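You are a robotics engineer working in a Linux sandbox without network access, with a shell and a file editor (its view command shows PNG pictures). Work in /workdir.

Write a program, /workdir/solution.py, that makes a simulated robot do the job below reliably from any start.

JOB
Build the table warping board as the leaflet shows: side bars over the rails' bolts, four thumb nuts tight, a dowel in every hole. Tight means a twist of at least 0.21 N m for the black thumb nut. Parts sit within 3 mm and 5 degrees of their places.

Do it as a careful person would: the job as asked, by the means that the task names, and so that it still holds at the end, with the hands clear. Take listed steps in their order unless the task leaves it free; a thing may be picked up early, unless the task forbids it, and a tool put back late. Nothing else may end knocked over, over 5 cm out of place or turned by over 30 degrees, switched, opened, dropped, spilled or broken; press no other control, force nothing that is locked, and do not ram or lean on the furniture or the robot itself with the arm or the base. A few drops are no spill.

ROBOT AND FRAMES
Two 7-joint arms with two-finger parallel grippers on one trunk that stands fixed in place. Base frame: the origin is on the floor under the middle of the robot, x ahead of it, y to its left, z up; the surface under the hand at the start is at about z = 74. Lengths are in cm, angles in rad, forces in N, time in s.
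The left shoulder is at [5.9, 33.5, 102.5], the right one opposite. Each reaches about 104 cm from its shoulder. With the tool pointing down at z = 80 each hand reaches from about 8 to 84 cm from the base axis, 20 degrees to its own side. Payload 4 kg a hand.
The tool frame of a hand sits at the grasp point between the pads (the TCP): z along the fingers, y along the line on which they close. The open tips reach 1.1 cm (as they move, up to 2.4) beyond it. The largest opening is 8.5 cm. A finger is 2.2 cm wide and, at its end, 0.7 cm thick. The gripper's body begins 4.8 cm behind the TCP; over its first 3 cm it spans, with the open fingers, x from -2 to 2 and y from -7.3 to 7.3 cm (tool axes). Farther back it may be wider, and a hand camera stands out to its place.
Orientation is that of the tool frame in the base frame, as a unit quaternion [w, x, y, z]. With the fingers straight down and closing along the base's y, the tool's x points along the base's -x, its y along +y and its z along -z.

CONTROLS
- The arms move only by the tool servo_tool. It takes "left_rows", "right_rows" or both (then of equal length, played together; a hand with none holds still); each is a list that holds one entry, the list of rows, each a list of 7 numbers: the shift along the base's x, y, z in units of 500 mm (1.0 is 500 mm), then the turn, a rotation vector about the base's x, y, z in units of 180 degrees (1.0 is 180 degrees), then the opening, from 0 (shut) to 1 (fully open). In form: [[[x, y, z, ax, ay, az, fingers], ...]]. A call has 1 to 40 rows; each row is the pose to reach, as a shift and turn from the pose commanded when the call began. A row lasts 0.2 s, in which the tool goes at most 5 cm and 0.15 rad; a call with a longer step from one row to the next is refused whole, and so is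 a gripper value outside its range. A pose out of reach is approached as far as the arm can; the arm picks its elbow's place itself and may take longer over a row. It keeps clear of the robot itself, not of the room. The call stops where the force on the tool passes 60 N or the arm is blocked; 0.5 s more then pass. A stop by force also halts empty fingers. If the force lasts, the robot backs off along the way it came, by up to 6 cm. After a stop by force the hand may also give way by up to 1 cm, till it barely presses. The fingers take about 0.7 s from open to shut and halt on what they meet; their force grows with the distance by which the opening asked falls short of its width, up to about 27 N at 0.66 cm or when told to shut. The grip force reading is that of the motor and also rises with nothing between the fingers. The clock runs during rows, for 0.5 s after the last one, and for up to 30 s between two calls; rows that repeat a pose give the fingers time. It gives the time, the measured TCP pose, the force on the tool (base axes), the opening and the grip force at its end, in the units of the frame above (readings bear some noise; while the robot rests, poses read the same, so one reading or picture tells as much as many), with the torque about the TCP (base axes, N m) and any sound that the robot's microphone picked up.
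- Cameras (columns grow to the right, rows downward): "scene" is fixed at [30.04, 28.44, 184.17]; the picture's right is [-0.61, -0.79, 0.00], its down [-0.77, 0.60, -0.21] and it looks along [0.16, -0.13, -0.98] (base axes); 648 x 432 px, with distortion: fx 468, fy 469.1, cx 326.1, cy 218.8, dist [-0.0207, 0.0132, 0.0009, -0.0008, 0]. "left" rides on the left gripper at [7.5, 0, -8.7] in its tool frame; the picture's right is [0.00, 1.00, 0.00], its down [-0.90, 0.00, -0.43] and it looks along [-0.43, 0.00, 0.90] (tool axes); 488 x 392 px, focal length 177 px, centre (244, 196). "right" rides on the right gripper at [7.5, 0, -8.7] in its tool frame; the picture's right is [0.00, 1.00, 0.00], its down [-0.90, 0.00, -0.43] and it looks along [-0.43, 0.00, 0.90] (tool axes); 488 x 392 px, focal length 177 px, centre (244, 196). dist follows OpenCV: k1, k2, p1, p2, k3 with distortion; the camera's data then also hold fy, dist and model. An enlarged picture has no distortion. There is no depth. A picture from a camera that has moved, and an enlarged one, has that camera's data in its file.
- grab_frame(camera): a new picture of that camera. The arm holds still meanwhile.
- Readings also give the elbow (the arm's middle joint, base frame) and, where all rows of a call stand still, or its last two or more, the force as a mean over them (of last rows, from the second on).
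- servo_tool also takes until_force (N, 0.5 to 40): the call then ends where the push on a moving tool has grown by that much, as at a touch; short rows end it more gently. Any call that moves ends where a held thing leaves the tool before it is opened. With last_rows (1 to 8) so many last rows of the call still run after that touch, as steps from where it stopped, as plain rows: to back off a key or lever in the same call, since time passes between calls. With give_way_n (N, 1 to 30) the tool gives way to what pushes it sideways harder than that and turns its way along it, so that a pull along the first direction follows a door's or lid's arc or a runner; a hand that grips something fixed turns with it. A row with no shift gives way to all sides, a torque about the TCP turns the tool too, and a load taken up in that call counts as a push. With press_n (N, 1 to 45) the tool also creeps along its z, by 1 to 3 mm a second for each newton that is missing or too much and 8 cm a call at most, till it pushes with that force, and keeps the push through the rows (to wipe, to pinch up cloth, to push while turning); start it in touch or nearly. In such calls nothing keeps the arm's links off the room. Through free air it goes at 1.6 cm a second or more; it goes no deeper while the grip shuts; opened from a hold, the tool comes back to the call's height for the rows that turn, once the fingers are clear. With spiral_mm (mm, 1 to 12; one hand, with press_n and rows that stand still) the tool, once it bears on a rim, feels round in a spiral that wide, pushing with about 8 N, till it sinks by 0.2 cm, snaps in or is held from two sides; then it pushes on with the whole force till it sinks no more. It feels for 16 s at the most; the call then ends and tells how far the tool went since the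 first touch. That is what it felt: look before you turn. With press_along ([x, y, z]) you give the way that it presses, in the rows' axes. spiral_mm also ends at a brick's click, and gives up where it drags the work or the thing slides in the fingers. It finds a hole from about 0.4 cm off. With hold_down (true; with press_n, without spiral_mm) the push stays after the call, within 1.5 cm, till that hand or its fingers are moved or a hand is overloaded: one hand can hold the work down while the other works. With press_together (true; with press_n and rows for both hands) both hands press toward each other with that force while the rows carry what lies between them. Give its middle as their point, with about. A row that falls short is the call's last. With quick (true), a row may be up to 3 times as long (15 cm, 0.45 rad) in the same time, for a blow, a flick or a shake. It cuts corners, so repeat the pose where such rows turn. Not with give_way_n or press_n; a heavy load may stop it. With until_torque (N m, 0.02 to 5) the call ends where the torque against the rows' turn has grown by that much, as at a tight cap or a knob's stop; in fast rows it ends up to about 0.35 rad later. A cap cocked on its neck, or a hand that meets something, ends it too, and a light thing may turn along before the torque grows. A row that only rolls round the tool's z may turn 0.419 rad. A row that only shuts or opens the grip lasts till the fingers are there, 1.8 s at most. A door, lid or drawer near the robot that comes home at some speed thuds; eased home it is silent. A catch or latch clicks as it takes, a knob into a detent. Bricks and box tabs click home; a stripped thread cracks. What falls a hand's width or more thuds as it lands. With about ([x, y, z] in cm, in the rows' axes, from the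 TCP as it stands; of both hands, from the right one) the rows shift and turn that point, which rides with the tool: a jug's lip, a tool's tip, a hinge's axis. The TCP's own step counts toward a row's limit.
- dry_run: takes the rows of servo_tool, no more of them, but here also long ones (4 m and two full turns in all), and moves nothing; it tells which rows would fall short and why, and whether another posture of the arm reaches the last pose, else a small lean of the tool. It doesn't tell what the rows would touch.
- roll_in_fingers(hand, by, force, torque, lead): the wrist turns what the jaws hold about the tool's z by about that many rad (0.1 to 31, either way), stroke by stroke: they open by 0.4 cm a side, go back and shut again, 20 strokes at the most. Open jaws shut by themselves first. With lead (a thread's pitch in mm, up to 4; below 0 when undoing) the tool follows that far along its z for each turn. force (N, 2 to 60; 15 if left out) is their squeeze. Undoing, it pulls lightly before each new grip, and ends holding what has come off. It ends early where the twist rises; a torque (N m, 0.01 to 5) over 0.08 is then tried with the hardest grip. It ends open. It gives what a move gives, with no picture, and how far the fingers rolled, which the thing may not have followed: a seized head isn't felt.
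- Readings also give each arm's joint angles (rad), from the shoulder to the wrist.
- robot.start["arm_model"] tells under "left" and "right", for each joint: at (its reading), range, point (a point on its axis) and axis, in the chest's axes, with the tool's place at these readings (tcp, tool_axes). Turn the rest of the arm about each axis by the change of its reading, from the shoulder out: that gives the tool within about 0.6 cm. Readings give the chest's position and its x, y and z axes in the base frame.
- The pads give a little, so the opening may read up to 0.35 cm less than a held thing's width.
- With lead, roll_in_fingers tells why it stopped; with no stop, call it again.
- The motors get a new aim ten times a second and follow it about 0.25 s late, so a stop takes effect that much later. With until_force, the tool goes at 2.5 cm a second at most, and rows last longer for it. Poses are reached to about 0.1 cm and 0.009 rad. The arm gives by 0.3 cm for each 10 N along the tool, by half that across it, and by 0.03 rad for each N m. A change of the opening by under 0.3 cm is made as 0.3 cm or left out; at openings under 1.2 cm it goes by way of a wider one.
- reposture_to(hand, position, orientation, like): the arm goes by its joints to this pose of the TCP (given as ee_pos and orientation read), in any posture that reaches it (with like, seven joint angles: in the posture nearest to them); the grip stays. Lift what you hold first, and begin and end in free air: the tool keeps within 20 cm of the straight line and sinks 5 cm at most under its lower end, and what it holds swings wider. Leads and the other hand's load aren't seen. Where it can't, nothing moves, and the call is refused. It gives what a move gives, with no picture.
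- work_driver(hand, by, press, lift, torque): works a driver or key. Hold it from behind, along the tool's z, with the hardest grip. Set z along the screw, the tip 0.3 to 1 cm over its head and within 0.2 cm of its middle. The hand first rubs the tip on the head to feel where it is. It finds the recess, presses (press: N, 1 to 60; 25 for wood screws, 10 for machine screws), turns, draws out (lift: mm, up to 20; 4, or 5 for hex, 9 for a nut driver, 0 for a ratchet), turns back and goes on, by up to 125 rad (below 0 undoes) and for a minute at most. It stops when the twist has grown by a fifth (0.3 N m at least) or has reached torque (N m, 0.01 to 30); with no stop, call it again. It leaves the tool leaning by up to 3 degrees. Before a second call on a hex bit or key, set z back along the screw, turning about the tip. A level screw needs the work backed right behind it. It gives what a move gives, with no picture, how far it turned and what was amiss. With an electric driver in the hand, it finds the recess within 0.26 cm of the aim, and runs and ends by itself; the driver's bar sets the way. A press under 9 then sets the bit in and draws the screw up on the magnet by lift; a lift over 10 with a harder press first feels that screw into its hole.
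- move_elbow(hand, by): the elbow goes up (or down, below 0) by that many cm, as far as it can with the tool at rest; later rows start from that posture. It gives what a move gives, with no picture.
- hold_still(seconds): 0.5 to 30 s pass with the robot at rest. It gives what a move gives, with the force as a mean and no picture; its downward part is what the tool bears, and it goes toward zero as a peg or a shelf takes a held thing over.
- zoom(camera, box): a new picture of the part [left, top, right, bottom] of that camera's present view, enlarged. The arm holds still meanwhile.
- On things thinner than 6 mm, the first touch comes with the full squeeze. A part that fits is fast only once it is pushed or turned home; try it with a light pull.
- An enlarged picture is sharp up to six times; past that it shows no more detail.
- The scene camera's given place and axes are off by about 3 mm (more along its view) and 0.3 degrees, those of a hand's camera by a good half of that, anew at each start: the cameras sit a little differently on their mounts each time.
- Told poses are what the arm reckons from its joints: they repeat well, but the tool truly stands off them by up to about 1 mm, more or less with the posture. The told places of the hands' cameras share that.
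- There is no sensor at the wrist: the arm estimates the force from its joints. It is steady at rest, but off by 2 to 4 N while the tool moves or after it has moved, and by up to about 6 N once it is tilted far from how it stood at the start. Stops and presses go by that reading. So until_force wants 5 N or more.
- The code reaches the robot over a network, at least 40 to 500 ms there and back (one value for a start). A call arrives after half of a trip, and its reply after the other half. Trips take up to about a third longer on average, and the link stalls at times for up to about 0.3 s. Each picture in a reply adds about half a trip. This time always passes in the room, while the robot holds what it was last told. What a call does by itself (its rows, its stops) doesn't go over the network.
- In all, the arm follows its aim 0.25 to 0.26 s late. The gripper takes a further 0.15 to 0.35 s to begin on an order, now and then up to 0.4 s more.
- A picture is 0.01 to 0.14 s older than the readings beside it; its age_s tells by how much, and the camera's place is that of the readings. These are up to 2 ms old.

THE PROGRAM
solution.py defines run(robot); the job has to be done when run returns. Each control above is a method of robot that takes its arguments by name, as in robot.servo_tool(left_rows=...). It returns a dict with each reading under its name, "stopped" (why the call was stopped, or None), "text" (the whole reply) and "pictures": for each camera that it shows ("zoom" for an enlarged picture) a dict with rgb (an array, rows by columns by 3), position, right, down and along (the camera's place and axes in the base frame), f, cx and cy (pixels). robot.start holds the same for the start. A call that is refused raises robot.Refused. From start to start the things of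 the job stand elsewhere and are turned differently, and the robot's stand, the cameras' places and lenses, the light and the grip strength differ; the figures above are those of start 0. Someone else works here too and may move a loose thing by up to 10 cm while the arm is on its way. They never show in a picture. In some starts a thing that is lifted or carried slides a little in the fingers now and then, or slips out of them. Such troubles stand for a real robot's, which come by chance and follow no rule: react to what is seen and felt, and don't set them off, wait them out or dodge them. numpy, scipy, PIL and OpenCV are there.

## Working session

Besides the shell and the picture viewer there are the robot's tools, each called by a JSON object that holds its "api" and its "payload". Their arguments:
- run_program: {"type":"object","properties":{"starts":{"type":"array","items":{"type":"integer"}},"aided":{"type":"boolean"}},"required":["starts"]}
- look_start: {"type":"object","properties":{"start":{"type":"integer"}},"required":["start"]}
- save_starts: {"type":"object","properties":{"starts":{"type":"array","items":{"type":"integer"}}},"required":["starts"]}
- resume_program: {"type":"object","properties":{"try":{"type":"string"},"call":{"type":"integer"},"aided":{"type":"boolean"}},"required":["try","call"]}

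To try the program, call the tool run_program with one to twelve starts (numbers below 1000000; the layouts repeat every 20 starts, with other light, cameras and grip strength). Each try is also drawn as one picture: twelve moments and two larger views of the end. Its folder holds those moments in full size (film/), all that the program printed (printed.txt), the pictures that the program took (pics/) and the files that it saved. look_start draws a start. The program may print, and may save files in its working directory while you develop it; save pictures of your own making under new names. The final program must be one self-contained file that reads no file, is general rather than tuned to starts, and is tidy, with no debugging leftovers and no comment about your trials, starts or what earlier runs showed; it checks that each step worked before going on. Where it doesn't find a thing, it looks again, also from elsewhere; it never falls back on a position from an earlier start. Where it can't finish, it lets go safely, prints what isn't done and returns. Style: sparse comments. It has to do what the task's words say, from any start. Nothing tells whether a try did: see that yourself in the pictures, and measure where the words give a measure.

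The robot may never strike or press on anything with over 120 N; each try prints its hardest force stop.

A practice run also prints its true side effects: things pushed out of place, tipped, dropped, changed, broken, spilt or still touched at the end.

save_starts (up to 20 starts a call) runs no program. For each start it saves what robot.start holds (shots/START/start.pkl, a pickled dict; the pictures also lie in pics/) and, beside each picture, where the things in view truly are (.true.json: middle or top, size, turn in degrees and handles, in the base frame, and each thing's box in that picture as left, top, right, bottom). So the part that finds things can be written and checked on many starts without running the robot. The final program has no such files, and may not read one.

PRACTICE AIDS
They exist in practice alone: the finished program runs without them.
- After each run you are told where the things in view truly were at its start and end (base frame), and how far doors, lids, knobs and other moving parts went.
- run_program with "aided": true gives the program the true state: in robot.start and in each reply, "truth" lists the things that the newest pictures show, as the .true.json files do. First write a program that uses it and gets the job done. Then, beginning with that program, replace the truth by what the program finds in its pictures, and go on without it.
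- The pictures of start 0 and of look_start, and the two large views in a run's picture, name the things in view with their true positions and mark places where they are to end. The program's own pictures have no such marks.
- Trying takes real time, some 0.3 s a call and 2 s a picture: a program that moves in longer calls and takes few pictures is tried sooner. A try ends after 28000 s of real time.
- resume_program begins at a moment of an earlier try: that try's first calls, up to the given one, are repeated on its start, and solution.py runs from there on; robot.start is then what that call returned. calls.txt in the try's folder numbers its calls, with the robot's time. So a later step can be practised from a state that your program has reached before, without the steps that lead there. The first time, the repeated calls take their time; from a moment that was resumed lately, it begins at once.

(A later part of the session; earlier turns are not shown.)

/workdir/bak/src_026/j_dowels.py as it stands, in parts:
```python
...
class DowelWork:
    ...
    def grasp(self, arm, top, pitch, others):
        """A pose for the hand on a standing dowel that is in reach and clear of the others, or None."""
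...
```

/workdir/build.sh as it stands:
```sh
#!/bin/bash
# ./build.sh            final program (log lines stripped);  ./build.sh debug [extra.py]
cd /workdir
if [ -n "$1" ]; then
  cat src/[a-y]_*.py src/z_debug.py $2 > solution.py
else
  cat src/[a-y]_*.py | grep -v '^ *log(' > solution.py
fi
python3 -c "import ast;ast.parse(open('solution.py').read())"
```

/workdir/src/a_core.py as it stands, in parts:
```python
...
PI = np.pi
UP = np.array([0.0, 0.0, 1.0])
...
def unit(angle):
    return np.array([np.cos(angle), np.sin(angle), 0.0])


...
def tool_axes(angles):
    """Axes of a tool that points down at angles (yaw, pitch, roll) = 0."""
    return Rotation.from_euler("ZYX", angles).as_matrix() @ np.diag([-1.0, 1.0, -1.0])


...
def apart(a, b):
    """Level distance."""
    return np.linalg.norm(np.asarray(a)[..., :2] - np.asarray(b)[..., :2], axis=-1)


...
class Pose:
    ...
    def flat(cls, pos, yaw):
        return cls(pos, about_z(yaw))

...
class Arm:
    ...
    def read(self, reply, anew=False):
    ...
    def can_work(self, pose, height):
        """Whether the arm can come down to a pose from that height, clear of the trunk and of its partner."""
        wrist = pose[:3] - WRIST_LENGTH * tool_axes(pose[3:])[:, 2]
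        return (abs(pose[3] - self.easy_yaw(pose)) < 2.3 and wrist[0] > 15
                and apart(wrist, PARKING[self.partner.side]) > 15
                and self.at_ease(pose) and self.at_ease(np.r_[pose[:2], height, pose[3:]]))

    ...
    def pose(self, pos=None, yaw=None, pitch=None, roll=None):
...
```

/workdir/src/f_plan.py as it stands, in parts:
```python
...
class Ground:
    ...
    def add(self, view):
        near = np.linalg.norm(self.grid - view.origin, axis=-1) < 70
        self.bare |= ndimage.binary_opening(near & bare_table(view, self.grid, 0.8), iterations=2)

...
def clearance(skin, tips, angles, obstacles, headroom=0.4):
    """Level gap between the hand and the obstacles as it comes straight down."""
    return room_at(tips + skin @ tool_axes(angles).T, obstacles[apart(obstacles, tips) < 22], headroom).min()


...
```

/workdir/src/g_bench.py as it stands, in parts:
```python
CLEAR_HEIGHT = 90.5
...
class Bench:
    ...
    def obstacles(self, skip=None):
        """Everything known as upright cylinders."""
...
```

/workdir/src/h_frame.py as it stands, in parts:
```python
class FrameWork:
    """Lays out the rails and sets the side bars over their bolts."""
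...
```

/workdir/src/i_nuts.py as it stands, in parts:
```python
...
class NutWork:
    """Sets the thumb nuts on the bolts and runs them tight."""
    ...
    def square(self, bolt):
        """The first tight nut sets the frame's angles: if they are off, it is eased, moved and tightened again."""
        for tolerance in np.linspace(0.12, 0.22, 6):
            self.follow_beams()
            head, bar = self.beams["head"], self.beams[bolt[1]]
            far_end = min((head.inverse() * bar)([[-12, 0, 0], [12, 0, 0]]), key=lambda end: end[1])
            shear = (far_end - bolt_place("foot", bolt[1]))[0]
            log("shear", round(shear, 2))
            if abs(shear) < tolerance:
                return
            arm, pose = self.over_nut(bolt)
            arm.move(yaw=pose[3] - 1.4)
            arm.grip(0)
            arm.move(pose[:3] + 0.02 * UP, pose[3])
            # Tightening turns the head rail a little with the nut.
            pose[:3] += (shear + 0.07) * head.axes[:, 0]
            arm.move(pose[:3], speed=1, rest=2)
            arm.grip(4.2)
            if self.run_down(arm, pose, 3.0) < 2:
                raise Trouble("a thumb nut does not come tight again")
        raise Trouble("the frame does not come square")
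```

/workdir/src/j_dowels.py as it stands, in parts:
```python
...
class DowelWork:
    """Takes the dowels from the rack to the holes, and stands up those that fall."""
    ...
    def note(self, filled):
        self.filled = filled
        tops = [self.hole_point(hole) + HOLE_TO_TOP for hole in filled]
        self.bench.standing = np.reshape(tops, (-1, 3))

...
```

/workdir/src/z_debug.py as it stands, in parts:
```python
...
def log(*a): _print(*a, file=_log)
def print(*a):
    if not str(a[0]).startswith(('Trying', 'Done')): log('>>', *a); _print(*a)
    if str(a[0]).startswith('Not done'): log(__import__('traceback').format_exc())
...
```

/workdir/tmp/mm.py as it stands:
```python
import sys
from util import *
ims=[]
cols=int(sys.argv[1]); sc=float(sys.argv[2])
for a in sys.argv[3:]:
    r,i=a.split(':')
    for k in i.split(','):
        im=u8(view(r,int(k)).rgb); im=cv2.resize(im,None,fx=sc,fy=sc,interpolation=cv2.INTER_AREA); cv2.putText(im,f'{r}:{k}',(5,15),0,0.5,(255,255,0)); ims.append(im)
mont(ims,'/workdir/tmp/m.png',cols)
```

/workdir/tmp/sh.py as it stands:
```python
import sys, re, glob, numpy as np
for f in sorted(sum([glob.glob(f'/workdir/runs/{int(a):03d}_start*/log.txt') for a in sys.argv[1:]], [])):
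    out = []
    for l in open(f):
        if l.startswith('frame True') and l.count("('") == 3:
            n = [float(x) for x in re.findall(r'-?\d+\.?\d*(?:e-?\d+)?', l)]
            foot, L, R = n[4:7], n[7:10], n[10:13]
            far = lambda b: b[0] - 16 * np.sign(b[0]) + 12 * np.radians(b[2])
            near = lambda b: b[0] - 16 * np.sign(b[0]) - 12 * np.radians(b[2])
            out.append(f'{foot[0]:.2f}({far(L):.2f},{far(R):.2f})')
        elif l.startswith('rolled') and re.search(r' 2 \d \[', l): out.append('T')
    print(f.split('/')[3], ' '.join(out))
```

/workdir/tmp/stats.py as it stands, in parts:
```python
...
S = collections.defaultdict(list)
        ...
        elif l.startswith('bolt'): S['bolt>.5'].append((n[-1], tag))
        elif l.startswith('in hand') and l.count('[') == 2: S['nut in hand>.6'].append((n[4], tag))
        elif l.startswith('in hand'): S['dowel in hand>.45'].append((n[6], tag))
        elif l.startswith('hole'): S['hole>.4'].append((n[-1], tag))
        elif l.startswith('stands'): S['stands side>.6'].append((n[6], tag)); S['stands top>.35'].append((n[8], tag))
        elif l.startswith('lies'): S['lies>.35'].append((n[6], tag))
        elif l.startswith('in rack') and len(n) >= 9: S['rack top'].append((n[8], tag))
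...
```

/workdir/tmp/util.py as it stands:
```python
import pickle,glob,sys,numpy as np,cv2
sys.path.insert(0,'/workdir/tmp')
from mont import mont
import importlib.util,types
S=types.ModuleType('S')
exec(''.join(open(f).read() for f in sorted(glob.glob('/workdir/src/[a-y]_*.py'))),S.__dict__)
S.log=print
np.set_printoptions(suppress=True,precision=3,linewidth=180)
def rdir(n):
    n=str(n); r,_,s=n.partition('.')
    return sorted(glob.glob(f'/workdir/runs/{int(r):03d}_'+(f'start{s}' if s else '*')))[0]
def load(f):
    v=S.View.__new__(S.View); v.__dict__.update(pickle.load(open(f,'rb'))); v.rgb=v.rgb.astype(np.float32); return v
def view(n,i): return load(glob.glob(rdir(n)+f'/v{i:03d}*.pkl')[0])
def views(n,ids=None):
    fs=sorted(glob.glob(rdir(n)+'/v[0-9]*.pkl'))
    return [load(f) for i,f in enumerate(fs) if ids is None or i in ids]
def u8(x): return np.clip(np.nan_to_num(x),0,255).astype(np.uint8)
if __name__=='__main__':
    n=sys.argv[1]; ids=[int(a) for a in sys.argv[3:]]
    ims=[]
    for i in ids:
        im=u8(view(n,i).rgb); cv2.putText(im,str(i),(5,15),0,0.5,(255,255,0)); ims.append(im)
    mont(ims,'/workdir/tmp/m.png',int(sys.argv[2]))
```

```bash
cd /workdir && for r in 049_start414 049_start457; do W=110 ./lv $r | grep -A6 "shear" | grep -E "rolled|shear" | head -8; done; python3 - <<'EOF'
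p='/workdir/tmp/stats.py'; s=open(p).read()
s=s.replace("S['dowel in hand>.45']","S['dowel in hand>.55']")
a=s.index("        elif l.startswith('stands')"); b=s.index("        elif l.startswith('lies')")
s=s[:a]+"        elif l.startswith('top '): S['top>.55'].append((n[-1], tag))\n        elif l.startswith('tops') and n: S['tops>.33'].append((min(n), tag))\n        elif l.startswith('fallen ') and n: S['fallen>.35'].append((np.prod(n[-3:]), tag))\n"+s[b:]
open(p,'w').write(s)
EOF
python3 tmp/stats.py 49 49 5
```

```text
62/208: shear 0.14
64/212: rolled 1.257 1.3 1 0 [-0.05  0.07  0.02]
64/212: rolled 0.646 1.9 2 0 [ 0.   -0.04 -0.02]
65/226: shear -0.19
67/230: rolled 1.257 1.3 1 0 [-0.08  0.01 -0.01]
67/230: rolled 0.017 1.3 2 0 [-0.04 -0.02 -0.03]
68/244: shear -0.08
57/188: shear 0.19
59/192: rolled 1.257 1.3 1 0 [ 0.05 -0.05  0.05]
59/192: rolled 0.0 1.3 2 0 [-0.09 -0.03 -0.01]
60/206: shear -0.19
62/210: rolled 1.257 1.3 1 0 [-0.01  0.03 -0.02]
62/210: rolled 0.017 1.3 2 0 [-0.05 -0.05 -0.01]
63/224: shear -0.08
tops>.33 25 pct [0.48 0.55 0.57 0.62] 0.42@49.457:8 0.55@49.414:125 0.56@49.414:11 0.57@49.414:122 0.57@49.414:193
shows>.5 17 pct [0.99 0.99 1.   1.  ] 0.99@49.457:28 0.99@49.457:32 1.00@49.414:27 1.00@49.414:30 1.00@49.414:34
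held>.5 15 pct [0.93 0.93 0.96 0.96] 0.93@49.414:28 0.93@49.493:22 0.96@49.520:39 0.96@49.414:31 0.96@49.457:25
follow>.65 31 pct [0.85 0.86 0.89 0.92] 0.85@49.414:157 0.85@49.414:184 0.87@49.414:116 0.88@49.493:96 0.89@49.414:102
nut2>.68/.58 52 pct [0.8  0.81 0.82 0.88] 0.79@49.493:61 0.80@49.520:62 0.81@49.457:62 0.81@49.493:73 0.81@49.493:95
nut3>.5 16 pct [0.81 0.86 0.91 0.95] 0.77@49.457:50 0.89@49.414:84 0.91@49.414:95 0.92@49.457:79 0.94@49.520:68
nut in hand>.6 82 pct [-0.03 -0.02 -0.01  0.03] -0.05@49.520:134 -0.04@49.493:129 -0.03@49.457:130 -0.02@49.457:102 -0.02@49.457:110
bolt>.5 16 pct [0.82 0.83 0.85 0.88] 0.81@49.520:91 0.84@49.493:79 0.85@49.414:56 0.85@49.414:74 0.85@49.520:69
top>.55 251 pct [0.31 0.76 0.83 0.9 ] 0.11@49.414:187 0.13@49.414:119 0.17@49.414:187 0.27@49.414:119 0.28@49.414:187
hole>.4 48 pct [1. 1. 1. 1.] 1.00@49.414:108 1.00@49.414:112 1.00@49.414:141 1.00@49.414:145 1.00@49.414:149
fallen>.35 7 pct [1. 1. 1. 1.] 1.00@49.414:134 1.00@49.414:137 1.00@49.414:175 1.00@49.414:178 1.00@49.414:182
lies>.35 4 pct [0.87 0.88 0.92 1.  ] 0.86@49.414:179 1.00@49.414:138 1.00@49.414:183 1.00@49.414:206
```

```bash
cd /workdir && python3 - <<'EOF'
p='src/i_nuts.py'; s=open(p).read()
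s=s.replace('''            # Tightening turns the head rail a little with the nut.
            pose[:3] += (shear + 0.07) * head.axes[:, 0]
''','''            pose[:3] += 0.8 * shear * head.axes[:, 0]
''').replace('pose[3] - 1.4)','pose[3] - 1.5)')
open(p,'w').write(s)
p='tmp/stats.py'; s=open(p).read()
s=s.replace("l.count('[') == 2: S['nut in hand>.6'].append((n[4], tag))","l.count('[') == 2 and len(n) == 8: S['nut in hand>.6'].append((n[4], tag))")
open(p,'w').write(s)
EOF
./build.sh d
```

```text
(no output)
```

{"api": "run_program", "payload": {"starts": [442,450,491,438,503,516,537,444], "aided": true}}

```text
start 442: the program ran to its end; ended at 2145 s after 762 calls; force stops 0; side effects: none; picture: runs/050_start442/film.png
truly, at the start (base frame, cm): head rail middle [49.5, 16.9, 75.7], turned -94.0 degrees; foot rail middle [40.3, 45.5, 76.3], turned 8.0 degrees; side bar middle [39.3, 52.5, 75.8], turned -82.0 degrees; side bar middle [38.4, 59.4, 75.8], turned -82.0 degrees; birch dowel middle [39.5, -5.7, 80.3], turned -90.0 degrees; birch dowel middle [39.5, -10.2, 80.3], turned -90.0 degrees; birch dowel middle [39.5, -14.7, 80.3], turned -90.0 degrees; birch dowel middle [39.5, -19.2, 80.3], turned -90.0 degrees; birch dowel middle [44.0, -5.7, 80.3], turned -90.0 degrees; birch dowel middle [44.0, -10.2, 80.3], turned -90.0 degrees; birch dowel middle [44.0, -14.7, 80.3], turned -90.0 degrees; birch dowel middle [44.0, -19.2, 80.3], turned -90.0 degrees; birch dowel middle [48.5, -5.7, 80.3], turned -90.0 degrees; birch dowel middle [48.5, -10.2, 80.3], turned -90.0 degrees; birch dowel middle [48.5, -14.7, 80.3], turned -90.0 degrees; birch dowel middle [48.5, -19.2, 80.3], turned -90.0 degrees
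truly, at the end (base frame, cm): head rail middle [55.0, 19.4, 75.7], turned -91.0 degrees; foot rail middle [31.0, 19.9, 75.7], turned -92.0 degrees; side bar middle [42.7, 3.6, 75.2], turned -91.0 degrees; side bar middle [43.4, 35.6, 75.2], turned -91.0 degrees; birch dowel middle [54.9, 19.4, 80.1], turned -56.0 degrees; birch dowel middle [30.8, 11.9, 80.1], turned -63.0 degrees; birch dowel middle [41.2, 35.6, 80.1], turned -32.0 degrees; birch dowel middle [40.5, 3.6, 80.1], turned -76.0 degrees; birch dowel middle [55.1, 24.4, 80.1], turned -36.0 degrees; birch dowel middle [45.6, 35.6, 80.1], turned -38.0 degrees; birch dowel middle [36.8, 35.7, 80.1], turned -66.0 degrees; birch dowel middle [44.8, 3.5, 80.1], turned -42.0 degrees; birch dowel middle [55.2, 29.3, 80.1], turned -52.0 degrees; birch dowel middle [50.0, 35.5, 80.1], turned -42.0 degrees; birch dowel middle [36.0, 3.7, 80.1], turned -63.0 degrees; birch dowel middle [49.2, 3.4, 80.1], turned -67.0 degrees

start 450: the program ran to its end; ended at 1848 s after 724 calls; force stops 0; side effects: none; picture: runs/050_start450/film.png
truly, at the start (base frame, cm): head rail middle [50.3, 15.7, 75.7], turned -86.0 degrees; foot rail middle [42.2, 42.0, 76.3], turned 5.0 degrees; side bar middle [41.5, 49.0, 75.8], turned -85.0 degrees; side bar middle [40.1, 59.0, 75.8], turned 89.0 degrees; birch dowel middle [39.5, -10.7, 80.3], turned -90.0 degrees; birch dowel middle [39.5, -15.2, 80.3], turned -90.0 degrees; birch dowel middle [39.5, -19.7, 80.3], turned -90.0 degrees; birch dowel middle [39.5, -24.2, 80.3], turned -90.0 degrees; birch dowel middle [44.0, -10.7, 80.3], turned -90.0 degrees; birch dowel middle [44.0, -15.2, 80.3], turned -90.0 degrees; birch dowel middle [44.0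, -19.7, 80.3], turned -90.0 degrees; birch dowel middle [44.0, -24.2, 80.3], turned -90.0 degrees; birch dowel middle [48.5, -10.7, 80.3], turned -90.0 degrees; birch dowel middle [48.5, -15.2, 80.3], turned -90.0 degrees; birch dowel middle [48.5, -19.7, 80.3], turned -90.0 degrees; birch dowel middle [48.5, -24.2, 80.3], turned -90.0 degrees
truly, at the end (base frame, cm): head rail middle [50.2, 15.7, 75.7], turned -86.0 degrees; foot rail middle [26.2, 14.1, 75.7], turned -87.0 degrees; side bar middle [39.1, -1.1, 75.2], turned -86.0 degrees; side bar middle [37.2, 30.9, 75.2], turned 94.0 degrees; birch dowel middle [50.1, 15.7, 80.1], turned -75.0 degrees; birch dowel middle [26.7, 6.1, 80.1], turned -57.0 degrees; birch dowel middle [39.4, 31.0, 80.1], turned -36.0 degrees; birch dowel middle [32.5, -1.6, 80.1], turned -54.0 degrees; birch dowel middle [49.8, 20.7, 80.1], turned -45.0 degrees; birch dowel middle [30.6, 30.4, 80.1], turned -46.0 degrees; birch dowel middle [43.8, 31.3, 80.1], turned -38.0 degrees; birch dowel middle [41.3, -1.0, 80.1], turned -61.0 degrees; birch dowel middle [49.5, 25.7, 80.1], turned -53.0 degrees; birch dowel middle [35.0, 30.8, 80.1], turned -31.0 degrees; birch dowel middle [36.9, -1.3, 80.1], turned -61.0 degrees; birch dowel middle [45.7, -0.7, 80.1], turned -63.0 degrees

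start 491: the program ran to its end; ended at 1906 s after 780 calls; force stops 0; side effects: none; picture: runs/050_start491/film.png
truly, at the start (base frame, cm): head rail middle [50.0, 16.6, 75.7], turned -91.0 degrees; foot rail middle [36.7, 46.0, 76.3], turned -8.0 degrees; side bar middle [37.7, 53.0, 75.8], turned -98.0 degrees; side bar middle [36.0, 60.8, 75.8], turned 81.0 degrees; birch dowel middle [39.5, -5.7, 80.3], turned -90.0 degrees; birch dowel middle [39.5, -10.2, 80.3], turned -90.0 degrees; birch dowel middle [39.5, -14.7, 80.3], turned -90.0 degrees; birch dowel middle [39.5, -19.2, 80.3], turned -90.0 degrees; birch dowel middle [44.0, -5.7, 80.3], turned -90.0 degrees; birch dowel middle [44.0, -10.2, 80.3], turned -90.0 degrees; birch dowel middle [44.0, -14.7, 80.3], turned -90.0 degrees; birch dowel middle [44.0, -19.2, 80.3], turned -90.0 degrees; birch dowel middle [48.5, -5.7, 80.3], turned -90.0 degrees; birch dowel middle [48.5, -10.2, 80.3], turned -90.0 degrees; birch dowel middle [48.5, -14.7, 80.3], turned -90.0 degrees; birch dowel middle [48.5, -19.2, 80.3], turned -90.0 degrees
truly, at the end (base frame, cm): head rail middle [55.1, 19.6, 75.7], turned -90.0 degrees; foot rail middle [31.1, 19.5, 75.7], turned -90.0 degrees; side bar middle [43.1, 3.5, 75.2], turned -90.0 degrees; side bar middle [43.1, 35.6, 75.2], turned 90.0 degrees; birch dowel middle [55.1, 19.6, 80.1], turned -56.0 degrees; birch dowel middle [31.1, 11.5, 80.1], turned -64.0 degrees; birch dowel middle [40.8, 35.5, 80.1], turned -32.0 degrees; birch dowel middle [40.9, 3.5, 80.1], turned -66.0 degrees; birch dowel middle [55.1, 24.6, 80.1], turned -54.0 degrees; birch dowel middle [45.3, 35.6, 80.1], turned 139.0 degrees; birch dowel middle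 [36.4, 35.5, 80.1], turned -35.0 degrees; birch dowel middle [45.3, 3.5, 80.1], turned -67.0 degrees; birch dowel middle [55.1, 29.6, 80.1], turned -53.0 degrees; birch dowel middle [49.7, 35.6, 80.1], turned -41.0 degrees; birch dowel middle [49.7, 3.5, 80.1], turned -74.0 degrees; birch dowel middle [36.5, 3.5, 80.1], turned -58.0 degrees

start 438: the program ran to its end; ended at 1795 s after 671 calls; force stops 0; side effects: none; picture: runs/050_start438/film.png
truly, at the start (base frame, cm): head rail middle [60.0, 27.5, 75.7], turned -83.0 degrees; foot rail middle [57.0, 53.5, 76.3], turned 2.0 degrees; side bar middle [56.7, 60.5, 75.8], turned -88.0 degrees; side bar middle [56.5, 67.5, 75.8], turned -88.0 degrees; birch dowel middle [51.2, -0.9, 80.3], turned -89.0 degrees; birch dowel middle [51.2, -5.4, 80.3], turned -89.0 degrees; birch dowel middle [51.2, -9.9, 80.3], turned -89.0 degrees; birch dowel middle [51.3, -14.4, 80.3], turned -89.0 degrees; birch dowel middle [55.7, -0.9, 80.3], turned -89.0 degrees; birch dowel middle [55.7, -5.4, 80.3], turned -89.0 degrees; birch dowel middle [55.7, -9.9, 80.3], turned -89.0 degrees; birch dowel middle [55.8, -14.4, 80.3], turned -89.0 degrees; birch dowel middle [60.2, -0.8, 80.3], turned -89.0 degrees; birch dowel middle [60.2, -5.3, 80.3], turned -89.0 degrees; birch dowel middle [60.2, -9.8, 80.3], turned -89.0 degrees; birch dowel middle [60.3, -14.3, 80.3], turned -89.0 degrees
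truly, at the end (base frame, cm): head rail middle [60.1, 27.3, 75.7], turned -84.0 degrees; foot rail middle [36.3, 24.7, 75.7], turned -84.0 degrees; side bar middle [49.8, 10.1, 75.2], turned -84.0 degrees; side bar middle [46.6, 42.0, 75.2], turned -84.0 degrees; birch dowel middle [60.1, 27.3, 80.1], turned -59.0 degrees; birch dowel middle [37.1, 16.7, 80.1], turned -63.0 degrees; birch dowel middle [44.4, 41.7, 80.1], turned -34.0 degrees; birch dowel middle [52.0, 10.3, 80.1], turned -69.0 degrees; birch dowel middle [59.6, 32.2, 80.1], turned -56.0 degrees; birch dowel middle [53.1, 42.6, 80.1], turned -41.0 degrees; birch dowel middle [40.0, 41.2, 80.1], turned -36.0 degrees; birch dowel middle [47.6, 9.8, 80.1], turned -64.0 degrees; birch dowel middle [59.0, 37.2, 80.1], turned -53.0 degrees; birch dowel middle [48.7, 42.2, 80.1], turned -43.0 degrees; birch dowel middle [56.4, 10.8, 80.1], turned -72.0 degrees; birch dowel middle [43.2, 9.3, 80.1], turned -60.0 degrees

start 503: the program ran to its end; ended at 1793 s after 685 calls; force stops 0; side effects: none; picture: runs/050_start503/film.png
truly, at the start (base frame, cm): head rail middle [57.4, 15.7, 75.7], turned -108.0 degrees; foot rail middle [46.7, 40.6, 76.3], turned 3.0 degrees; side bar middle [46.3, 47.6, 75.8], turned -87.0 degrees; side bar middle [47.0, 56.8, 75.8], turned -77.0 degrees; birch dowel middle [44.6, -10.0, 80.3], turned -90.0 degrees; birch dowel middle [44.6, -14.5, 80.3], turned -90.0 degrees; birch dowel middle [44.6, -19.0, 80.3], turned -90.0 degrees; birch dowel middle [44.6, -23.5, 80.3], turned -90.0 degrees; birch dowel middle [49.1, -10.0, 80.3], turned -90.0 degrees; birch dowel middle [49.1, -14.5, 80.3], turned -90.0 degrees; birch dowel middle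 [49.1, -19.0, 80.3], turned -90.0 degrees; birch dowel middle [49.1, -23.5, 80.3], turned -90.0 degrees; birch dowel middle [53.6, -10.0, 80.3], turned -90.0 degrees; birch dowel middle [53.6, -14.5, 80.3], turned -90.0 degrees; birch dowel middle [53.6, -19.0, 80.3], turned -90.0 degrees; birch dowel middle [53.6, -23.5, 80.3], turned -90.0 degrees
truly, at the end (base frame, cm): head rail middle [57.3, 15.3, 75.7], turned -91.0 degrees; foot rail middle [33.4, 15.5, 75.7], turned -91.0 degrees; side bar middle [45.2, -0.5, 75.2], turned -90.0 degrees; side bar middle [45.5, 31.5, 75.2], turned -90.0 degrees; birch dowel middle [57.3, 15.4, 80.1], turned -61.0 degrees; birch dowel middle [33.3, 7.5, 80.1], turned -61.0 degrees; birch dowel middle [52.1, 31.4, 80.1], turned -38.0 degrees; birch dowel middle [43.0, -0.5, 80.1], turned -63.0 degrees; birch dowel middle [57.3, 20.4, 80.1], turned -59.0 degrees; birch dowel middle [38.9, 31.5, 80.1], turned -45.0 degrees; birch dowel middle [47.7, 31.5, 80.1], turned -41.0 degrees; birch dowel middle [47.4, -0.6, 80.1], turned -64.0 degrees; birch dowel middle [57.4, 25.3, 80.1], turned -57.0 degrees; birch dowel middle [43.3, 31.4, 80.1], turned -48.0 degrees; birch dowel middle [51.8, -0.6, 80.1], turned -71.0 degrees; birch dowel middle [38.6, -0.5, 80.1], turned -57.0 degrees

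start 516: the program ran to its end; ended at 2073 s after 701 calls; force stops 0; side effects: none; picture: runs/050_start516/film.png
truly, at the start (base frame, cm): head rail middle [49.3, 16.8, 75.7], turned -88.0 degrees; foot rail middle [38.9, 41.7, 76.3], turned 1.0 degrees; side bar middle [38.7, 48.7, 75.8], turned -89.0 degrees; side bar middle [38.5, 55.7, 75.8], turned -89.0 degrees; birch dowel middle [39.5, -10.7, 80.3], turned -90.0 degrees; birch dowel middle [39.5, -15.2, 80.3], turned -90.0 degrees; birch dowel middle [39.5, -19.7, 80.3], turned -90.0 degrees; birch dowel middle [39.5, -24.2, 80.3], turned -90.0 degrees; birch dowel middle [44.0, -10.7, 80.3], turned -90.0 degrees; birch dowel middle [44.0, -15.2, 80.3], turned -90.0 degrees; birch dowel middle [44.0, -19.7, 80.3], turned -90.0 degrees; birch dowel middle [44.0, -24.2, 80.3], turned -90.0 degrees; birch dowel middle [48.5, -10.7, 80.3], turned -90.0 degrees; birch dowel middle [48.5, -15.2, 80.3], turned -90.0 degrees; birch dowel middle [48.5, -19.7, 80.3], turned -90.0 degrees; birch dowel middle [48.5, -24.2, 80.3], turned -90.0 degrees
truly, at the end (base frame, cm): head rail middle [49.7, 16.5, 75.7], turned -89.0 degrees; foot rail middle [25.7, 16.2, 75.7], turned -90.0 degrees; side bar middle [37.8, 0.3, 75.2], turned -89.0 degrees; side bar middle [37.5, 32.3, 75.2], turned -89.0 degrees; birch dowel middle [49.6, 16.4, 80.1], turned -75.0 degrees; birch dowel middle [25.7, 8.1, 80.1], turned -55.0 degrees; birch dowel middle [35.3, 32.3, 80.1], turned -34.0 degrees; birch dowel middle [31.2, 0.2, 80.1], turned -52.0 degrees; birch dowel middle [49.6, 21.5, 80.1], turned -55.0 degrees; birch dowel middle [44.1, 32.4, 80.1], turned -39.0 degrees; birch dowel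 middle [30.9, 32.3, 80.1], turned -38.0 degrees; birch dowel middle [40.0, 0.3, 80.1], turned -58.0 degrees; birch dowel middle [49.5, 26.4, 80.1], turned -53.0 degrees; birch dowel middle [39.7, 32.4, 80.1], turned -41.0 degrees; birch dowel middle [35.6, 0.3, 80.1], turned -58.0 degrees; birch dowel middle [44.4, 0.4, 80.1], turned -61.0 degrees

start 537: the program ran to its end; ended at 1790 s after 685 calls; force stops 0; side effects: none; picture: runs/050_start537/film.png
truly, at the start (base frame, cm): head rail middle [54.6, 21.9, 75.7], turned -89.0 degrees; foot rail middle [43.0, 46.7, 76.3], turned -2.0 degrees; side bar middle [43.3, 53.7, 75.8], turned -92.0 degrees; side bar middle [43.6, 60.7, 75.8], turned -92.0 degrees; birch dowel middle [45.6, -7.2, 80.3], turned -82.0 degrees; birch dowel middle [46.3, -11.6, 80.3], turned -82.0 degrees; birch dowel middle [46.9, -16.1, 80.3], turned -82.0 degrees; birch dowel middle [47.6, -20.5, 80.3], turned -82.0 degrees; birch dowel middle [50.1, -6.5, 80.3], turned -82.0 degrees; birch dowel middle [50.7, -11.0, 80.3], turned -82.0 degrees; birch dowel middle [51.4, -15.4, 80.3], turned -82.0 degrees; birch dowel middle [52.0, -19.9, 80.3], turned -82.0 degrees; birch dowel middle [54.5, -5.9, 80.3], turned -82.0 degrees; birch dowel middle [55.2, -10.3, 80.3], turned -82.0 degrees; birch dowel middle [55.8, -14.8, 80.3], turned -82.0 degrees; birch dowel middle [56.5, -19.2, 80.3], turned -82.0 degrees
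truly, at the end (base frame, cm): head rail middle [54.8, 21.7, 75.7], turned -91.0 degrees; foot rail middle [30.9, 22.2, 75.7], turned -91.0 degrees; side bar middle [42.5, 6.0, 75.2], turned -91.0 degrees; side bar middle [43.2, 38.0, 75.2], turned -91.0 degrees; birch dowel middle [54.8, 21.7, 80.1], turned -49.0 degrees; birch dowel middle [30.7, 14.2, 80.1], turned -47.0 degrees; birch dowel middle [41.0, 38.0, 80.1], turned -24.0 degrees; birch dowel middle [54.9, 26.7, 80.1], turned -46.0 degrees; birch dowel middle [45.4, 37.9, 80.1], turned -31.0 degrees; birch dowel middle [36.6, 38.1, 80.1], turned -26.0 degrees; birch dowel middle [40.3, 6.0, 80.1], turned -49.0 degrees; birch dowel middle [55.0, 31.7, 80.1], turned -44.0 degrees; birch dowel middle [49.7, 37.8, 80.1], turned -34.0 degrees; birch dowel middle [49.1, 5.8, 80.1], turned -59.0 degrees; birch dowel middle [35.9, 6.1, 80.1], turned -45.0 degrees; black thumb nut middle [55.1, 37.7, 77.1], turned -136.0 degrees

start 444: the program ran to its end; ended at 1832 s after 681 calls; force stops 0; side effects: none; picture: runs/050_start444/film.png
truly, at the start (base frame, cm): head rail middle [57.4, 14.1, 75.7], turned 79.0 degrees; foot rail middle [54.9, 41.4, 76.3], turned -1.0 degrees; side bar middle [55.1, 48.4, 75.8], turned -91.0 degrees; side bar middle [55.2, 55.4, 75.8], turned -91.0 degrees; birch dowel middle [49.5, -10.7, 80.3], turned -90.0 degrees; birch dowel middle [49.5, -15.2, 80.3], turned -90.0 degrees; birch dowel middle [49.5, -19.7, 80.3], turned -90.0 degrees; birch dowel middle [49.5, -24.2, 80.3], turned -90.0 degrees; birch dowel middle [54.0, -10.7, 80.3], turned -90.0 degrees; birch dowel middle [54.0, -15.2, 80.3], turned -90.0 degrees; birch dowel middle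 [54.0, -19.7, 80.3], turned -90.0 degrees; birch dowel middle [54.0, -24.2, 80.3], turned -90.0 degrees; birch dowel middle [58.5, -10.7, 80.3], turned -90.0 degrees; birch dowel middle [58.5, -15.2, 80.3], turned -90.0 degrees; birch dowel middle [58.5, -19.7, 80.3], turned -90.0 degrees; birch dowel middle [58.5, -24.2, 80.3], turned -90.0 degrees
truly, at the end (base frame, cm): head rail middle [57.7, 14.0, 75.7], turned -92.0 degrees; foot rail middle [33.7, 14.7, 75.7], turned -92.0 degrees; side bar middle [45.2, -1.6, 75.2], turned -92.0 degrees; side bar middle [46.3, 30.3, 75.2], turned -92.0 degrees; birch dowel middle [57.7, 14.0, 80.1], turned -65.0 degrees; birch dowel middle [33.4, 6.7, 80.1], turned -57.0 degrees; birch dowel middle [48.5, 30.2, 80.1], turned -43.0 degrees; birch dowel middle [38.5, -1.4, 80.1], turned -57.0 degrees; birch dowel middle [57.9, 19.0, 80.1], turned -63.0 degrees; birch dowel middle [39.7, 30.5, 80.1], turned -50.0 degrees; birch dowel middle [52.9, 30.1, 80.1], turned -46.0 degrees; birch dowel middle [47.3, -1.7, 80.1], turned -63.0 degrees; birch dowel middle [58.0, 24.0, 80.1], turned -61.0 degrees; birch dowel middle [44.1, 30.4, 80.1], turned -52.0 degrees; birch dowel middle [42.9, -1.6, 80.1], turned -64.0 degrees; birch dowel middle [51.7, -1.8, 80.1], turned -65.0 degrees
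```

```bash
cd /workdir; for s in 442 450 491 438 503 516 537 444; do echo "== $s $(grep "^shear" runs/050_start$s/log.txt | tr '\n' ' ') misses: $(grep "^dowel down" runs/050_start$s/log.txt | awk '$3>1{n++} END{print n+0}')"; ./ev 050_start$s; done; python3 tmp/sh.py 50 | awk '{print $1, $(NF-1)}' | tr '\n' ' '; python3 tmp/stats.py 50 50 4; ls runs/050_start537/film; grep view runs/050_start537/log.txt | tail -1
```

```text
== 442 shear 0.05  misses: 0
!the load is not in the fingers;spiral 0.04445944623688547;4 relay;!the load is not in the fingers;to lie;set down -0.09902632189364624;to stand;set down 0.02967143812925599;
== 450 shear 0.12  misses: 0
4 relay;unwound;!the load is not in the fingers;to lie;set down -0.09989325691537942;to stand;set down -0.0436700018306766;
== 491 shear 0.01  misses: 0
!the load is not in the fingers;4 relay;!the load is not in the fingers;to stand;set down 0.06687855333758819;
== 438 shear 0.19 shear 0.02  misses: 0
4 relay;
== 503 shear 0.02  misses: 0
4 relay;
== 516 shear 0.22 shear 0.03  misses: 0
spiral -0.22361507719743656;4 relay;unwound;relay;unwound;
== 537 shear 0.38 shear -0.09  misses: 0
4 relay;unwound;
== 444 shear 0.14 shear 0.06  misses: 0
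4 relay;
050_start438 0.01(0.02,-0.06) 050_start442 -0.00(0.06,-0.01) 050_start444 0.10(0.05,0.08) 050_start450 0.03(0.10,0.05) 050_start491 -0.01(0.01,0.04) 050_start503 0.02(0.02,-0.00) 050_start516 0.04(0.03,-0.01) 050_start537 -0.10(-0.08,-0.12) tops>.33 39 pct [0.42 0.5  0.59 0.62] 0.37@50.503:5 0.43@50.537:5 0.51@50.438:8 0.54@50.442:5
shows>.5 36 pct [0.99 0.99 1.   1.  ] 0.99@50.438:30 0.99@50.438:34 0.99@50.442:37 0.99@50.503:35
held>.5 33 pct [0.92 0.93 0.94 0.96] 0.90@50.438:27 0.93@50.442:26 0.93@50.444:28 0.93@50.491:22
follow>.65 55 pct [0.85 0.86 0.89 0.92] 0.84@50.491:126 0.85@50.442:129 0.86@50.450:113 0.86@50.516:100
nut2>.68/.58 101 pct [0.78 0.79 0.8  0.87] 0.78@50.444:63 0.78@50.444:66 0.78@50.450:87 0.78@50.516:65
nut3>.5 33 pct [0.68 0.82 0.94 0.96] 0.68@50.516:52 0.68@50.537:53 0.91@50.442:78 0.92@50.444:94
nut in hand>.6 64 pct [0.94 0.94 0.95 0.98] 0.93@50.516:84 0.94@50.442:56 0.94@50.442:90 0.94@50.491:73
bolt>.5 32 pct [0.75 0.8  0.83 0.88] 0.68@50.516:83 0.79@50.438:78 0.81@50.442:68 0.82@50.444:95
top>.55 492 pct [0.71 0.79 0.84 0.9 ] 0.12@50.450:116 0.19@50.450:116 0.21@50.442:132 0.24@50.442:132
dowel in hand>.55 97 pct [0.84 0.85 0.88 0.93] 0.80@50.450:101 0.83@50.537:114 0.84@50.442:105 0.84@50.442:117
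hole>.4 96 pct [0.95 1.   1.   1.  ] 0.95@50.444:127 0.95@50.516:138 0.95@50.516:142 0.97@50.442:114
fallen>.35 8 pct [0.76 0.77 0.81 1.  ] 0.75@50.450:134 0.80@50.450:131 1.00@50.442:147 1.00@50.442:150
lies>.35 5 pct [0.93 0.94 0.97 1.  ] 0.92@50.442:151 1.00@50.442:155 1.00@50.450:135 1.00@50.450:139
00_0s.png
01_53s.png
02_100s.png
03_162s.png
04_257s.png
05_381s.png
06_602s.png
07_849s.png
08_1056s.png
09_1305s.png
10_1529s.png
11_1790s.png
  view 160 call 684
```

View /workdir/runs/050_start537/film.png

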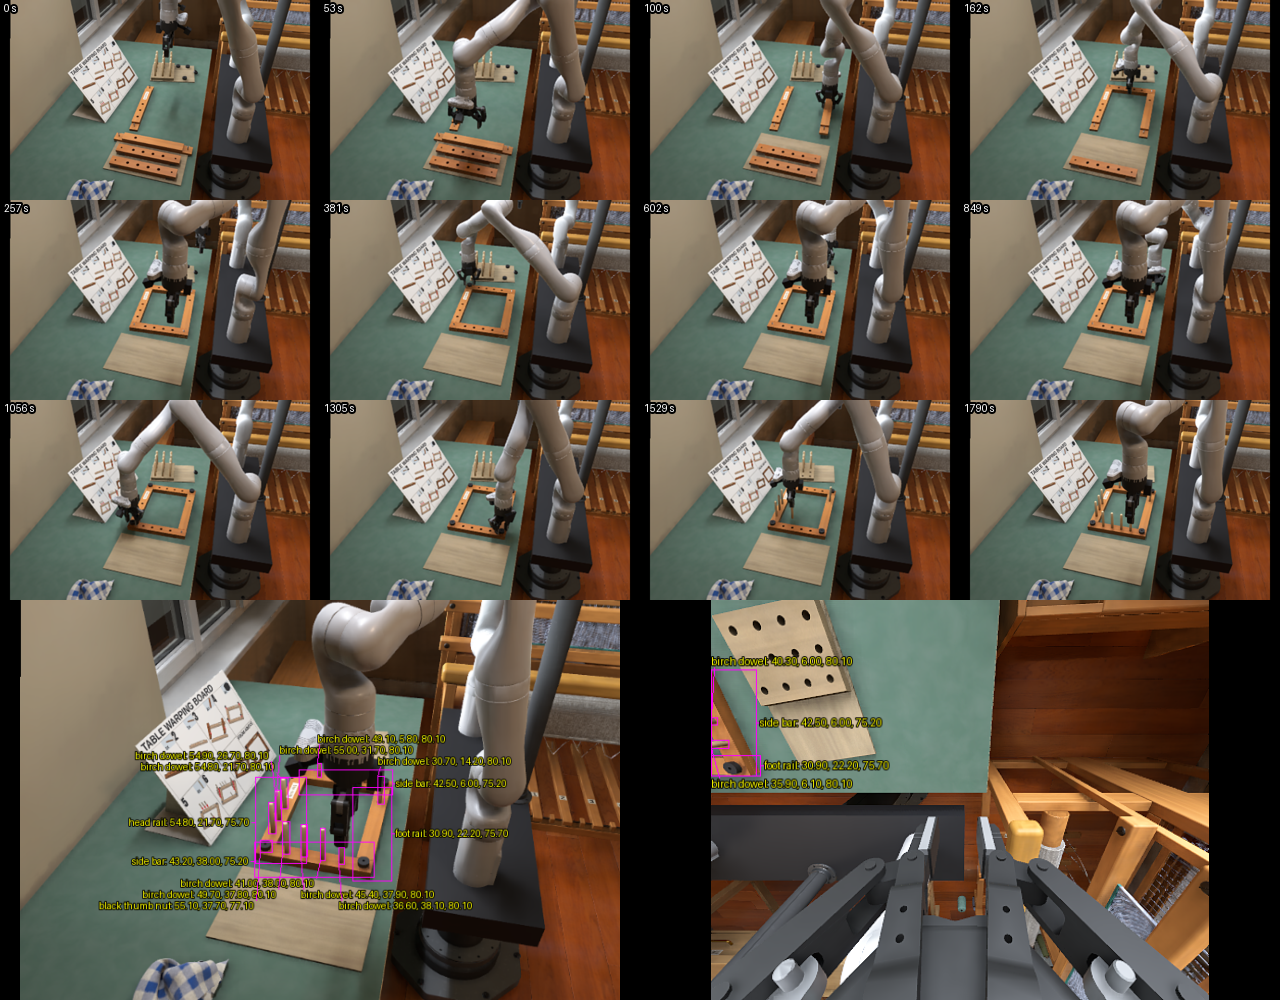

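```bash
cd /workdir && grep -E "^stands" runs/050_start537/log.txt | tail -12 | cut -c1-60 | tr '\n' ';'; python3 tmp/mm.py 3 1 50.537:152,153,154; tail -2 runs/050_start537/log.txt | cut -c1-80
```

```text
stands 3 3 [-0.08 -0.05  0.11];stands 3 3 [-0.11 -0.04  0.01];stands 3 3 [-0.05  0.03 -0.09];stands 3 3 [-0.06 -0.06  0.02];stands 3 3 [-0.02 -0.08 -0.06];stands 3 3 [-0.05 -0.06  0.08];stands 3 3 [ 0.   -0.06  0.2 ];stands 3 3 [-0.12  0.   -0.02];stands 3 3 [-0.12  0.03  0.13];stands 3 3 [-0.12 -0.01  0.1 ];stands 3 3 [-0.07  0.    0.12];stands 3 3 [-0.04 -0.08 -0.  ];stands 3 3 [-0.04 -0.08 -0.  ]
  [1790] l [ 31.97  60.02 107.95] [179.9  -0.2   0.3] F [-1.   1.4 -2.4] M [0.22
```

View /workdir/tmp/m.png

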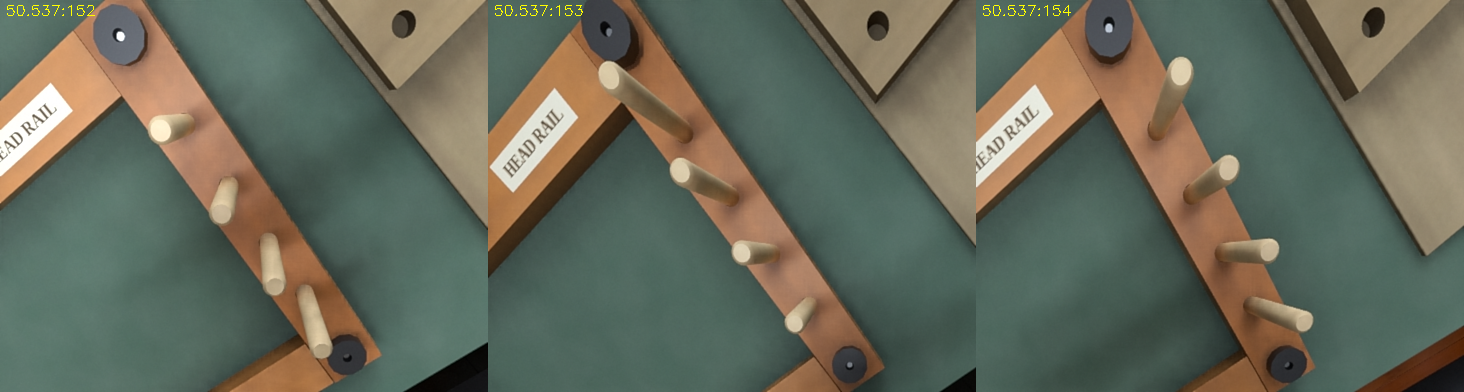

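```bash
cd /workdir; cat > tmp/mv.py <<'EOF'
import glob, pickle, sys, numpy as np
for d in sorted(sum([glob.glob(f'/workdir/runs/{int(a):03d}_start*') for a in sys.argv[1:]], [])):
    last, out = {}, []
    for f in sorted(glob.glob(d + '/v*.pkl')):
        v = pickle.load(open(f, 'rb'))
        for t in v['truth'] or []:
            key = t.get('id', t['name']); c = np.array(t['centre'])
            last.setdefault(t['name'], [])
            known = last[t['name']]
            if known and min(np.linalg.norm(c - k) for k in known) > 1.2 and np.linalg.norm(c[:2] - v['tcp'][:2]) > 3:
                out.append(f"{f[-7:-4]}:{t['name'].split()[-1]}{c.round().astype(int).tolist()}")
            known.append(c)
    print(d.split('/')[-1], ' '.join(o for o in out if 'dowel' not in o and 'nut' not in o)[:330])
print(v['truth'][0], sorted({t['name'] for f in glob.glob(d + '/v0[0-1]*.pkl') for t in pickle.load(open(f, 'rb'))['truth'] or []}))
EOF
python3 tmp/mv.py 49 50; cat tmp/t16.py
```

```text
049_start414 000:bar[42, 65, 76] 029:rail[31, 24, 76] 036:bar[44, 9, 75] 040:bar[42, 41, 75]
049_start457 000:bar[44, 61, 76] 026:rail[31, 21, 76] 030:bar[43, 6, 75] 034:bar[42, 38, 75]
049_start493 000:bar[46, 57, 76] 027:rail[26, 15, 76] 031:bar[38, -1, 75] 039:bar[38, 31, 75]
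049_start520 000:bar[49, 54, 76] 029:rail[35, 16, 76] 036:bar[47, 0, 75] 040:bar[48, 32, 75]
050_start438 000:bar[56, 68, 76] 028:rail[36, 25, 76] 032:bar[50, 10, 75] 036:bar[46, 42, 75]
050_start442 000:bar[38, 59, 76] 031:rail[31, 20, 76] 035:bar[43, 4, 75] 039:bar[43, 36, 75]
050_start444 000:bar[55, 55, 76] 033:rail[34, 14, 76] 037:bar[46, -2, 75] 041:bar[46, 30, 75]
050_start450 000:bar[40, 59, 76] 023:rail[26, 14, 76] 027:bar[39, -1, 75] 031:bar[37, 31, 75]
050_start491 000:bar[36, 61, 76] 027:rail[31, 19, 76] 037:bar[43, 4, 75] 043:bar[43, 36, 75]
050_start503 000:bar[47, 57, 76] 030:rail[33, 16, 76] 037:bar[46, -1, 75] 041:bar[46, 32, 75]
050_start516 000:bar[38, 56, 76] 023:rail[25, 16, 76] 030:bar[38, 0, 75] 036:bar[37, 32, 75]
050_start537 000:bar[44, 61, 76] 026:rail[31, 22, 76] 033:bar[43, 6, 75] 037:bar[42, 38, 75]
{'name': 'head rail', 'centre': [54.8, 21.7, 75.7], 'size': [36.0, 4.0, 3.4], 'yaw': -91.0, 'tilt': 0, 'foot_top_z': [74.0, 77.4]} ['birch dowel', 'foot rail', 'head rail', 'side bar']

# forced drops of everything, whole job
_rng = np.random.default_rng()
_carry = Bench.carry
_count = [0, 0, 0]
def _drop_carry(self, arm, load, routes, skip=None):
    kind = 0 if skip else 1 if arm.width > 2 else 2
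    if _rng.random() > (0.25, 0.35, 0.15)[kind] or _count[kind] >= (2, 3, 4)[kind]:
        return _carry(self, arm, load, routes, skip)
    f = arm.follow
    done = [False]
    def g(poses, **k):
        if len(poses) < 4 or done[0]: return f(poses, **k)
        done[0] = True; _count[kind] += 1
        n = _rng.integers(1, len(poses) - 1)
        log('FORCED DROP', skip or ('', 'nut', 'dowel')[kind], n, len(poses))
        f(poses[:n], **k); f(poses[n:n + 4], opening=(5.0, 3.6, 2.2)[kind], **k)
        if kind == 2: return f(poses[n + 4:] if n + 4 < len(poses) else poses[-1:], opening=0, **k)
        arm.follow([arm.aim + [0, 0, 3, 0, 0, 0]]); arm.grip(0)
        return False
    arm.follow = g
    try: _carry(self, arm, load, routes, skip)
    finally: del arm.follow
Bench.carry = _drop_carry
```

```bash
cd /workdir && cat > tmp/mv2.py <<'EOF'
import glob, pickle, sys, numpy as np
for d in sorted(sum([glob.glob(f'/workdir/runs/{int(a):03d}_start*') for a in sys.argv[1:]], [])):
    D, N = [], []
    for f in sorted(glob.glob(d + '/v*.pkl')):
        v = pickle.load(open(f, 'rb'))
        for t in v['truth'] or []:
            c = np.array(t['centre'])
            if 'dowel' in t['name'] and abs(c[2] - 80.3) < 0.06 and all(np.linalg.norm(c - k) > 1 for k in D): D.append(c)
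            if 'nut' in t['name'] and c[2] < 76 and all(np.linalg.norm(c - k[1]) > 1 for k in N): N.append((f[-7:-4], c))
    print(d.split('/')[-1], len(D), ' '.join(f'{a}:{c[:2].round().astype(int).tolist()}' for a, c in N))
EOF
python3 tmp/mv2.py 49 50; for s in 493 516 537; do grep -E "^nut\?" runs/0{49,50}_start$s/log.txt 2>/dev/null | cut -d: -f2 | cut -c6-32 | tr '\n' ' '; echo; grep -hE "^plan" runs/0{49,50}_start$s/log.txt 2>/dev/null | cut -c1-40| tr '\n' ' '; echo; done
```

```text
049_start414 12 
049_start457 12 
049_start493 12 
049_start520 12 
050_start438 12 
050_start442 12 
050_start444 12 
050_start450 12 
050_start491 12 
050_start503 12 
050_start516 12 
050_start537 12 
[ 48.45 -29.94  75.8 ] 2.02 [ 31.02 -28.11  75.8 ] 1.89 [ 27.42 -18.31  75.8 ] 1.65 [26.85 -9.95 75.8 ] 1.60488 
plan right 4.2 [ 48.49 -30.01  76.88] [1 plan right 4.2 [ 30.54 -29.42  76.99] [  plan left 4.2 [ 26.98 -10.    77.39] [11 plan right 4.2 [ 27.71 -18.08  77.4 ] [2 
[ 43.43 -27.91  75.8 ] 1.70 [ 31.74 -18.17  75.8 ] 1.65 [ 26.54 -19.57  75.8 ] 1.60 [29.55 -6.98 75.8 ] 1.77391 
plan right 4.2 [ 43.65 -29.45  76.91] [  plan left 4.2 [37.53  9.93 76.89] [149.  plan right 4.2 [ 32.07 -18.54  77.46] [3 plan right 4.2 [29.71 -6.62 77.03] [270. plan right 4.2 [ 27.1  -19.7   77.53] [2 
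[53.44  3.44 75.8 ] 0.90308 [56.24  3.84 75.8 ] 0.78901 [ 36.76 -21.97  75.8 ] 1.71 [ 31.16 -16.57  75.8 ] 1.52 [ 42.76 -21.17  75.8 ] 1.48 [36.77 -8.4  75.8 ] 1.67414 [ 31.17 -16.6   75.8 ] 1.52 
plan left 4.2 [ 42.67 -21.3   77.44] [18 plan right 4.2 [ 36.88 -22.03  77.43] [2 plan left 4.2 [36.83 -8.39 77.44] [120.  plan left 4.2 [ 30.26 -16.8   76.88] [18 
```

```bash
cd /workdir && cat > tmp/t17.py <<'EOF'

# stale knowledge, as if things had been moved
_rng = np.random.default_rng()
_done = set()
def _off(lo=2, hi=10): return _rng.uniform(lo, hi) * unit(_rng.uniform(0, 2 * PI))
def _once(key, p=1.0):
    if key in _done or _rng.random() > p: return False
    _done.add(key); return True
_shift = FrameWork.shift
def _sh(self, name, *a):
    if _once(name, 0.6) and not (name == 'foot' and self.laid):
        d = _off(); p = self.beams[name]
        while p.pos[0] + d[0] > 56 or p.pos[0] + d[0] < 36 and name != 'foot' or p.pos[1] + d[1] < 14: d = _off()
        log('FORCED MOVE', name, d)
        self.beams[name] = Pose.flat(p.pos + d, p.yaw + _rng.uniform(-0.3, 0.3))
    return _shift(self, name, *a)
FrameWork.shift = _sh
_npick = NutWork.pick
def _np(self, nut, grasp):
    if _once('nut%d' % (len(self.brought) // 2), 0.6):
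        for _ in range(200):
            d = _off(); pose = grasp.pose + np.r_[d, 0, 0, 0]
            if grasp.arm.can_work(pose, CLEAR_HEIGHT) and clearance(self.skins[4.2], pose[:3] + 2.3 * tool_axes(pose[3:])[:, 2] + 2 * UP, pose[3:], self.bench.obstacles()) > 0.5:
                log('FORCED MOVE nut', d)
                k = np.argmin(apart(self.bench.nuts, nut.pos)); self.bench.nuts[k, :3] += d
                return _npick(self, Pose(nut.pos + d, nut.axes), grasp._replace(pose=pose))
    return _npick(self, nut, grasp)
NutWork.pick = _np
_take = DowelWork.take
def _tk(self, point):
    b = self.bench
    if _once('rack%d' % (len(self.filled) // 6), 0.4):
        d = _off()
        while d[1] > 3 or d[0] > 6: d = _off()
        log('FORCED MOVE rack', d); b.rack = b.rack + d; b.rack_body = b.rack_body + d
    elif _once('frame', 0.12):
        d = _off(1, 6); log('FORCED MOVE frame', d)
        for k, p in list(self.beams.items()): self.beams[k] = Pose(p.pos + d, p.axes)
        self.note(self.filled); point += d
    return _take(self, point)
DowelWork.take = _tk
EOF
./build.sh d tmp/t17.py
```

```text
(no output)
```

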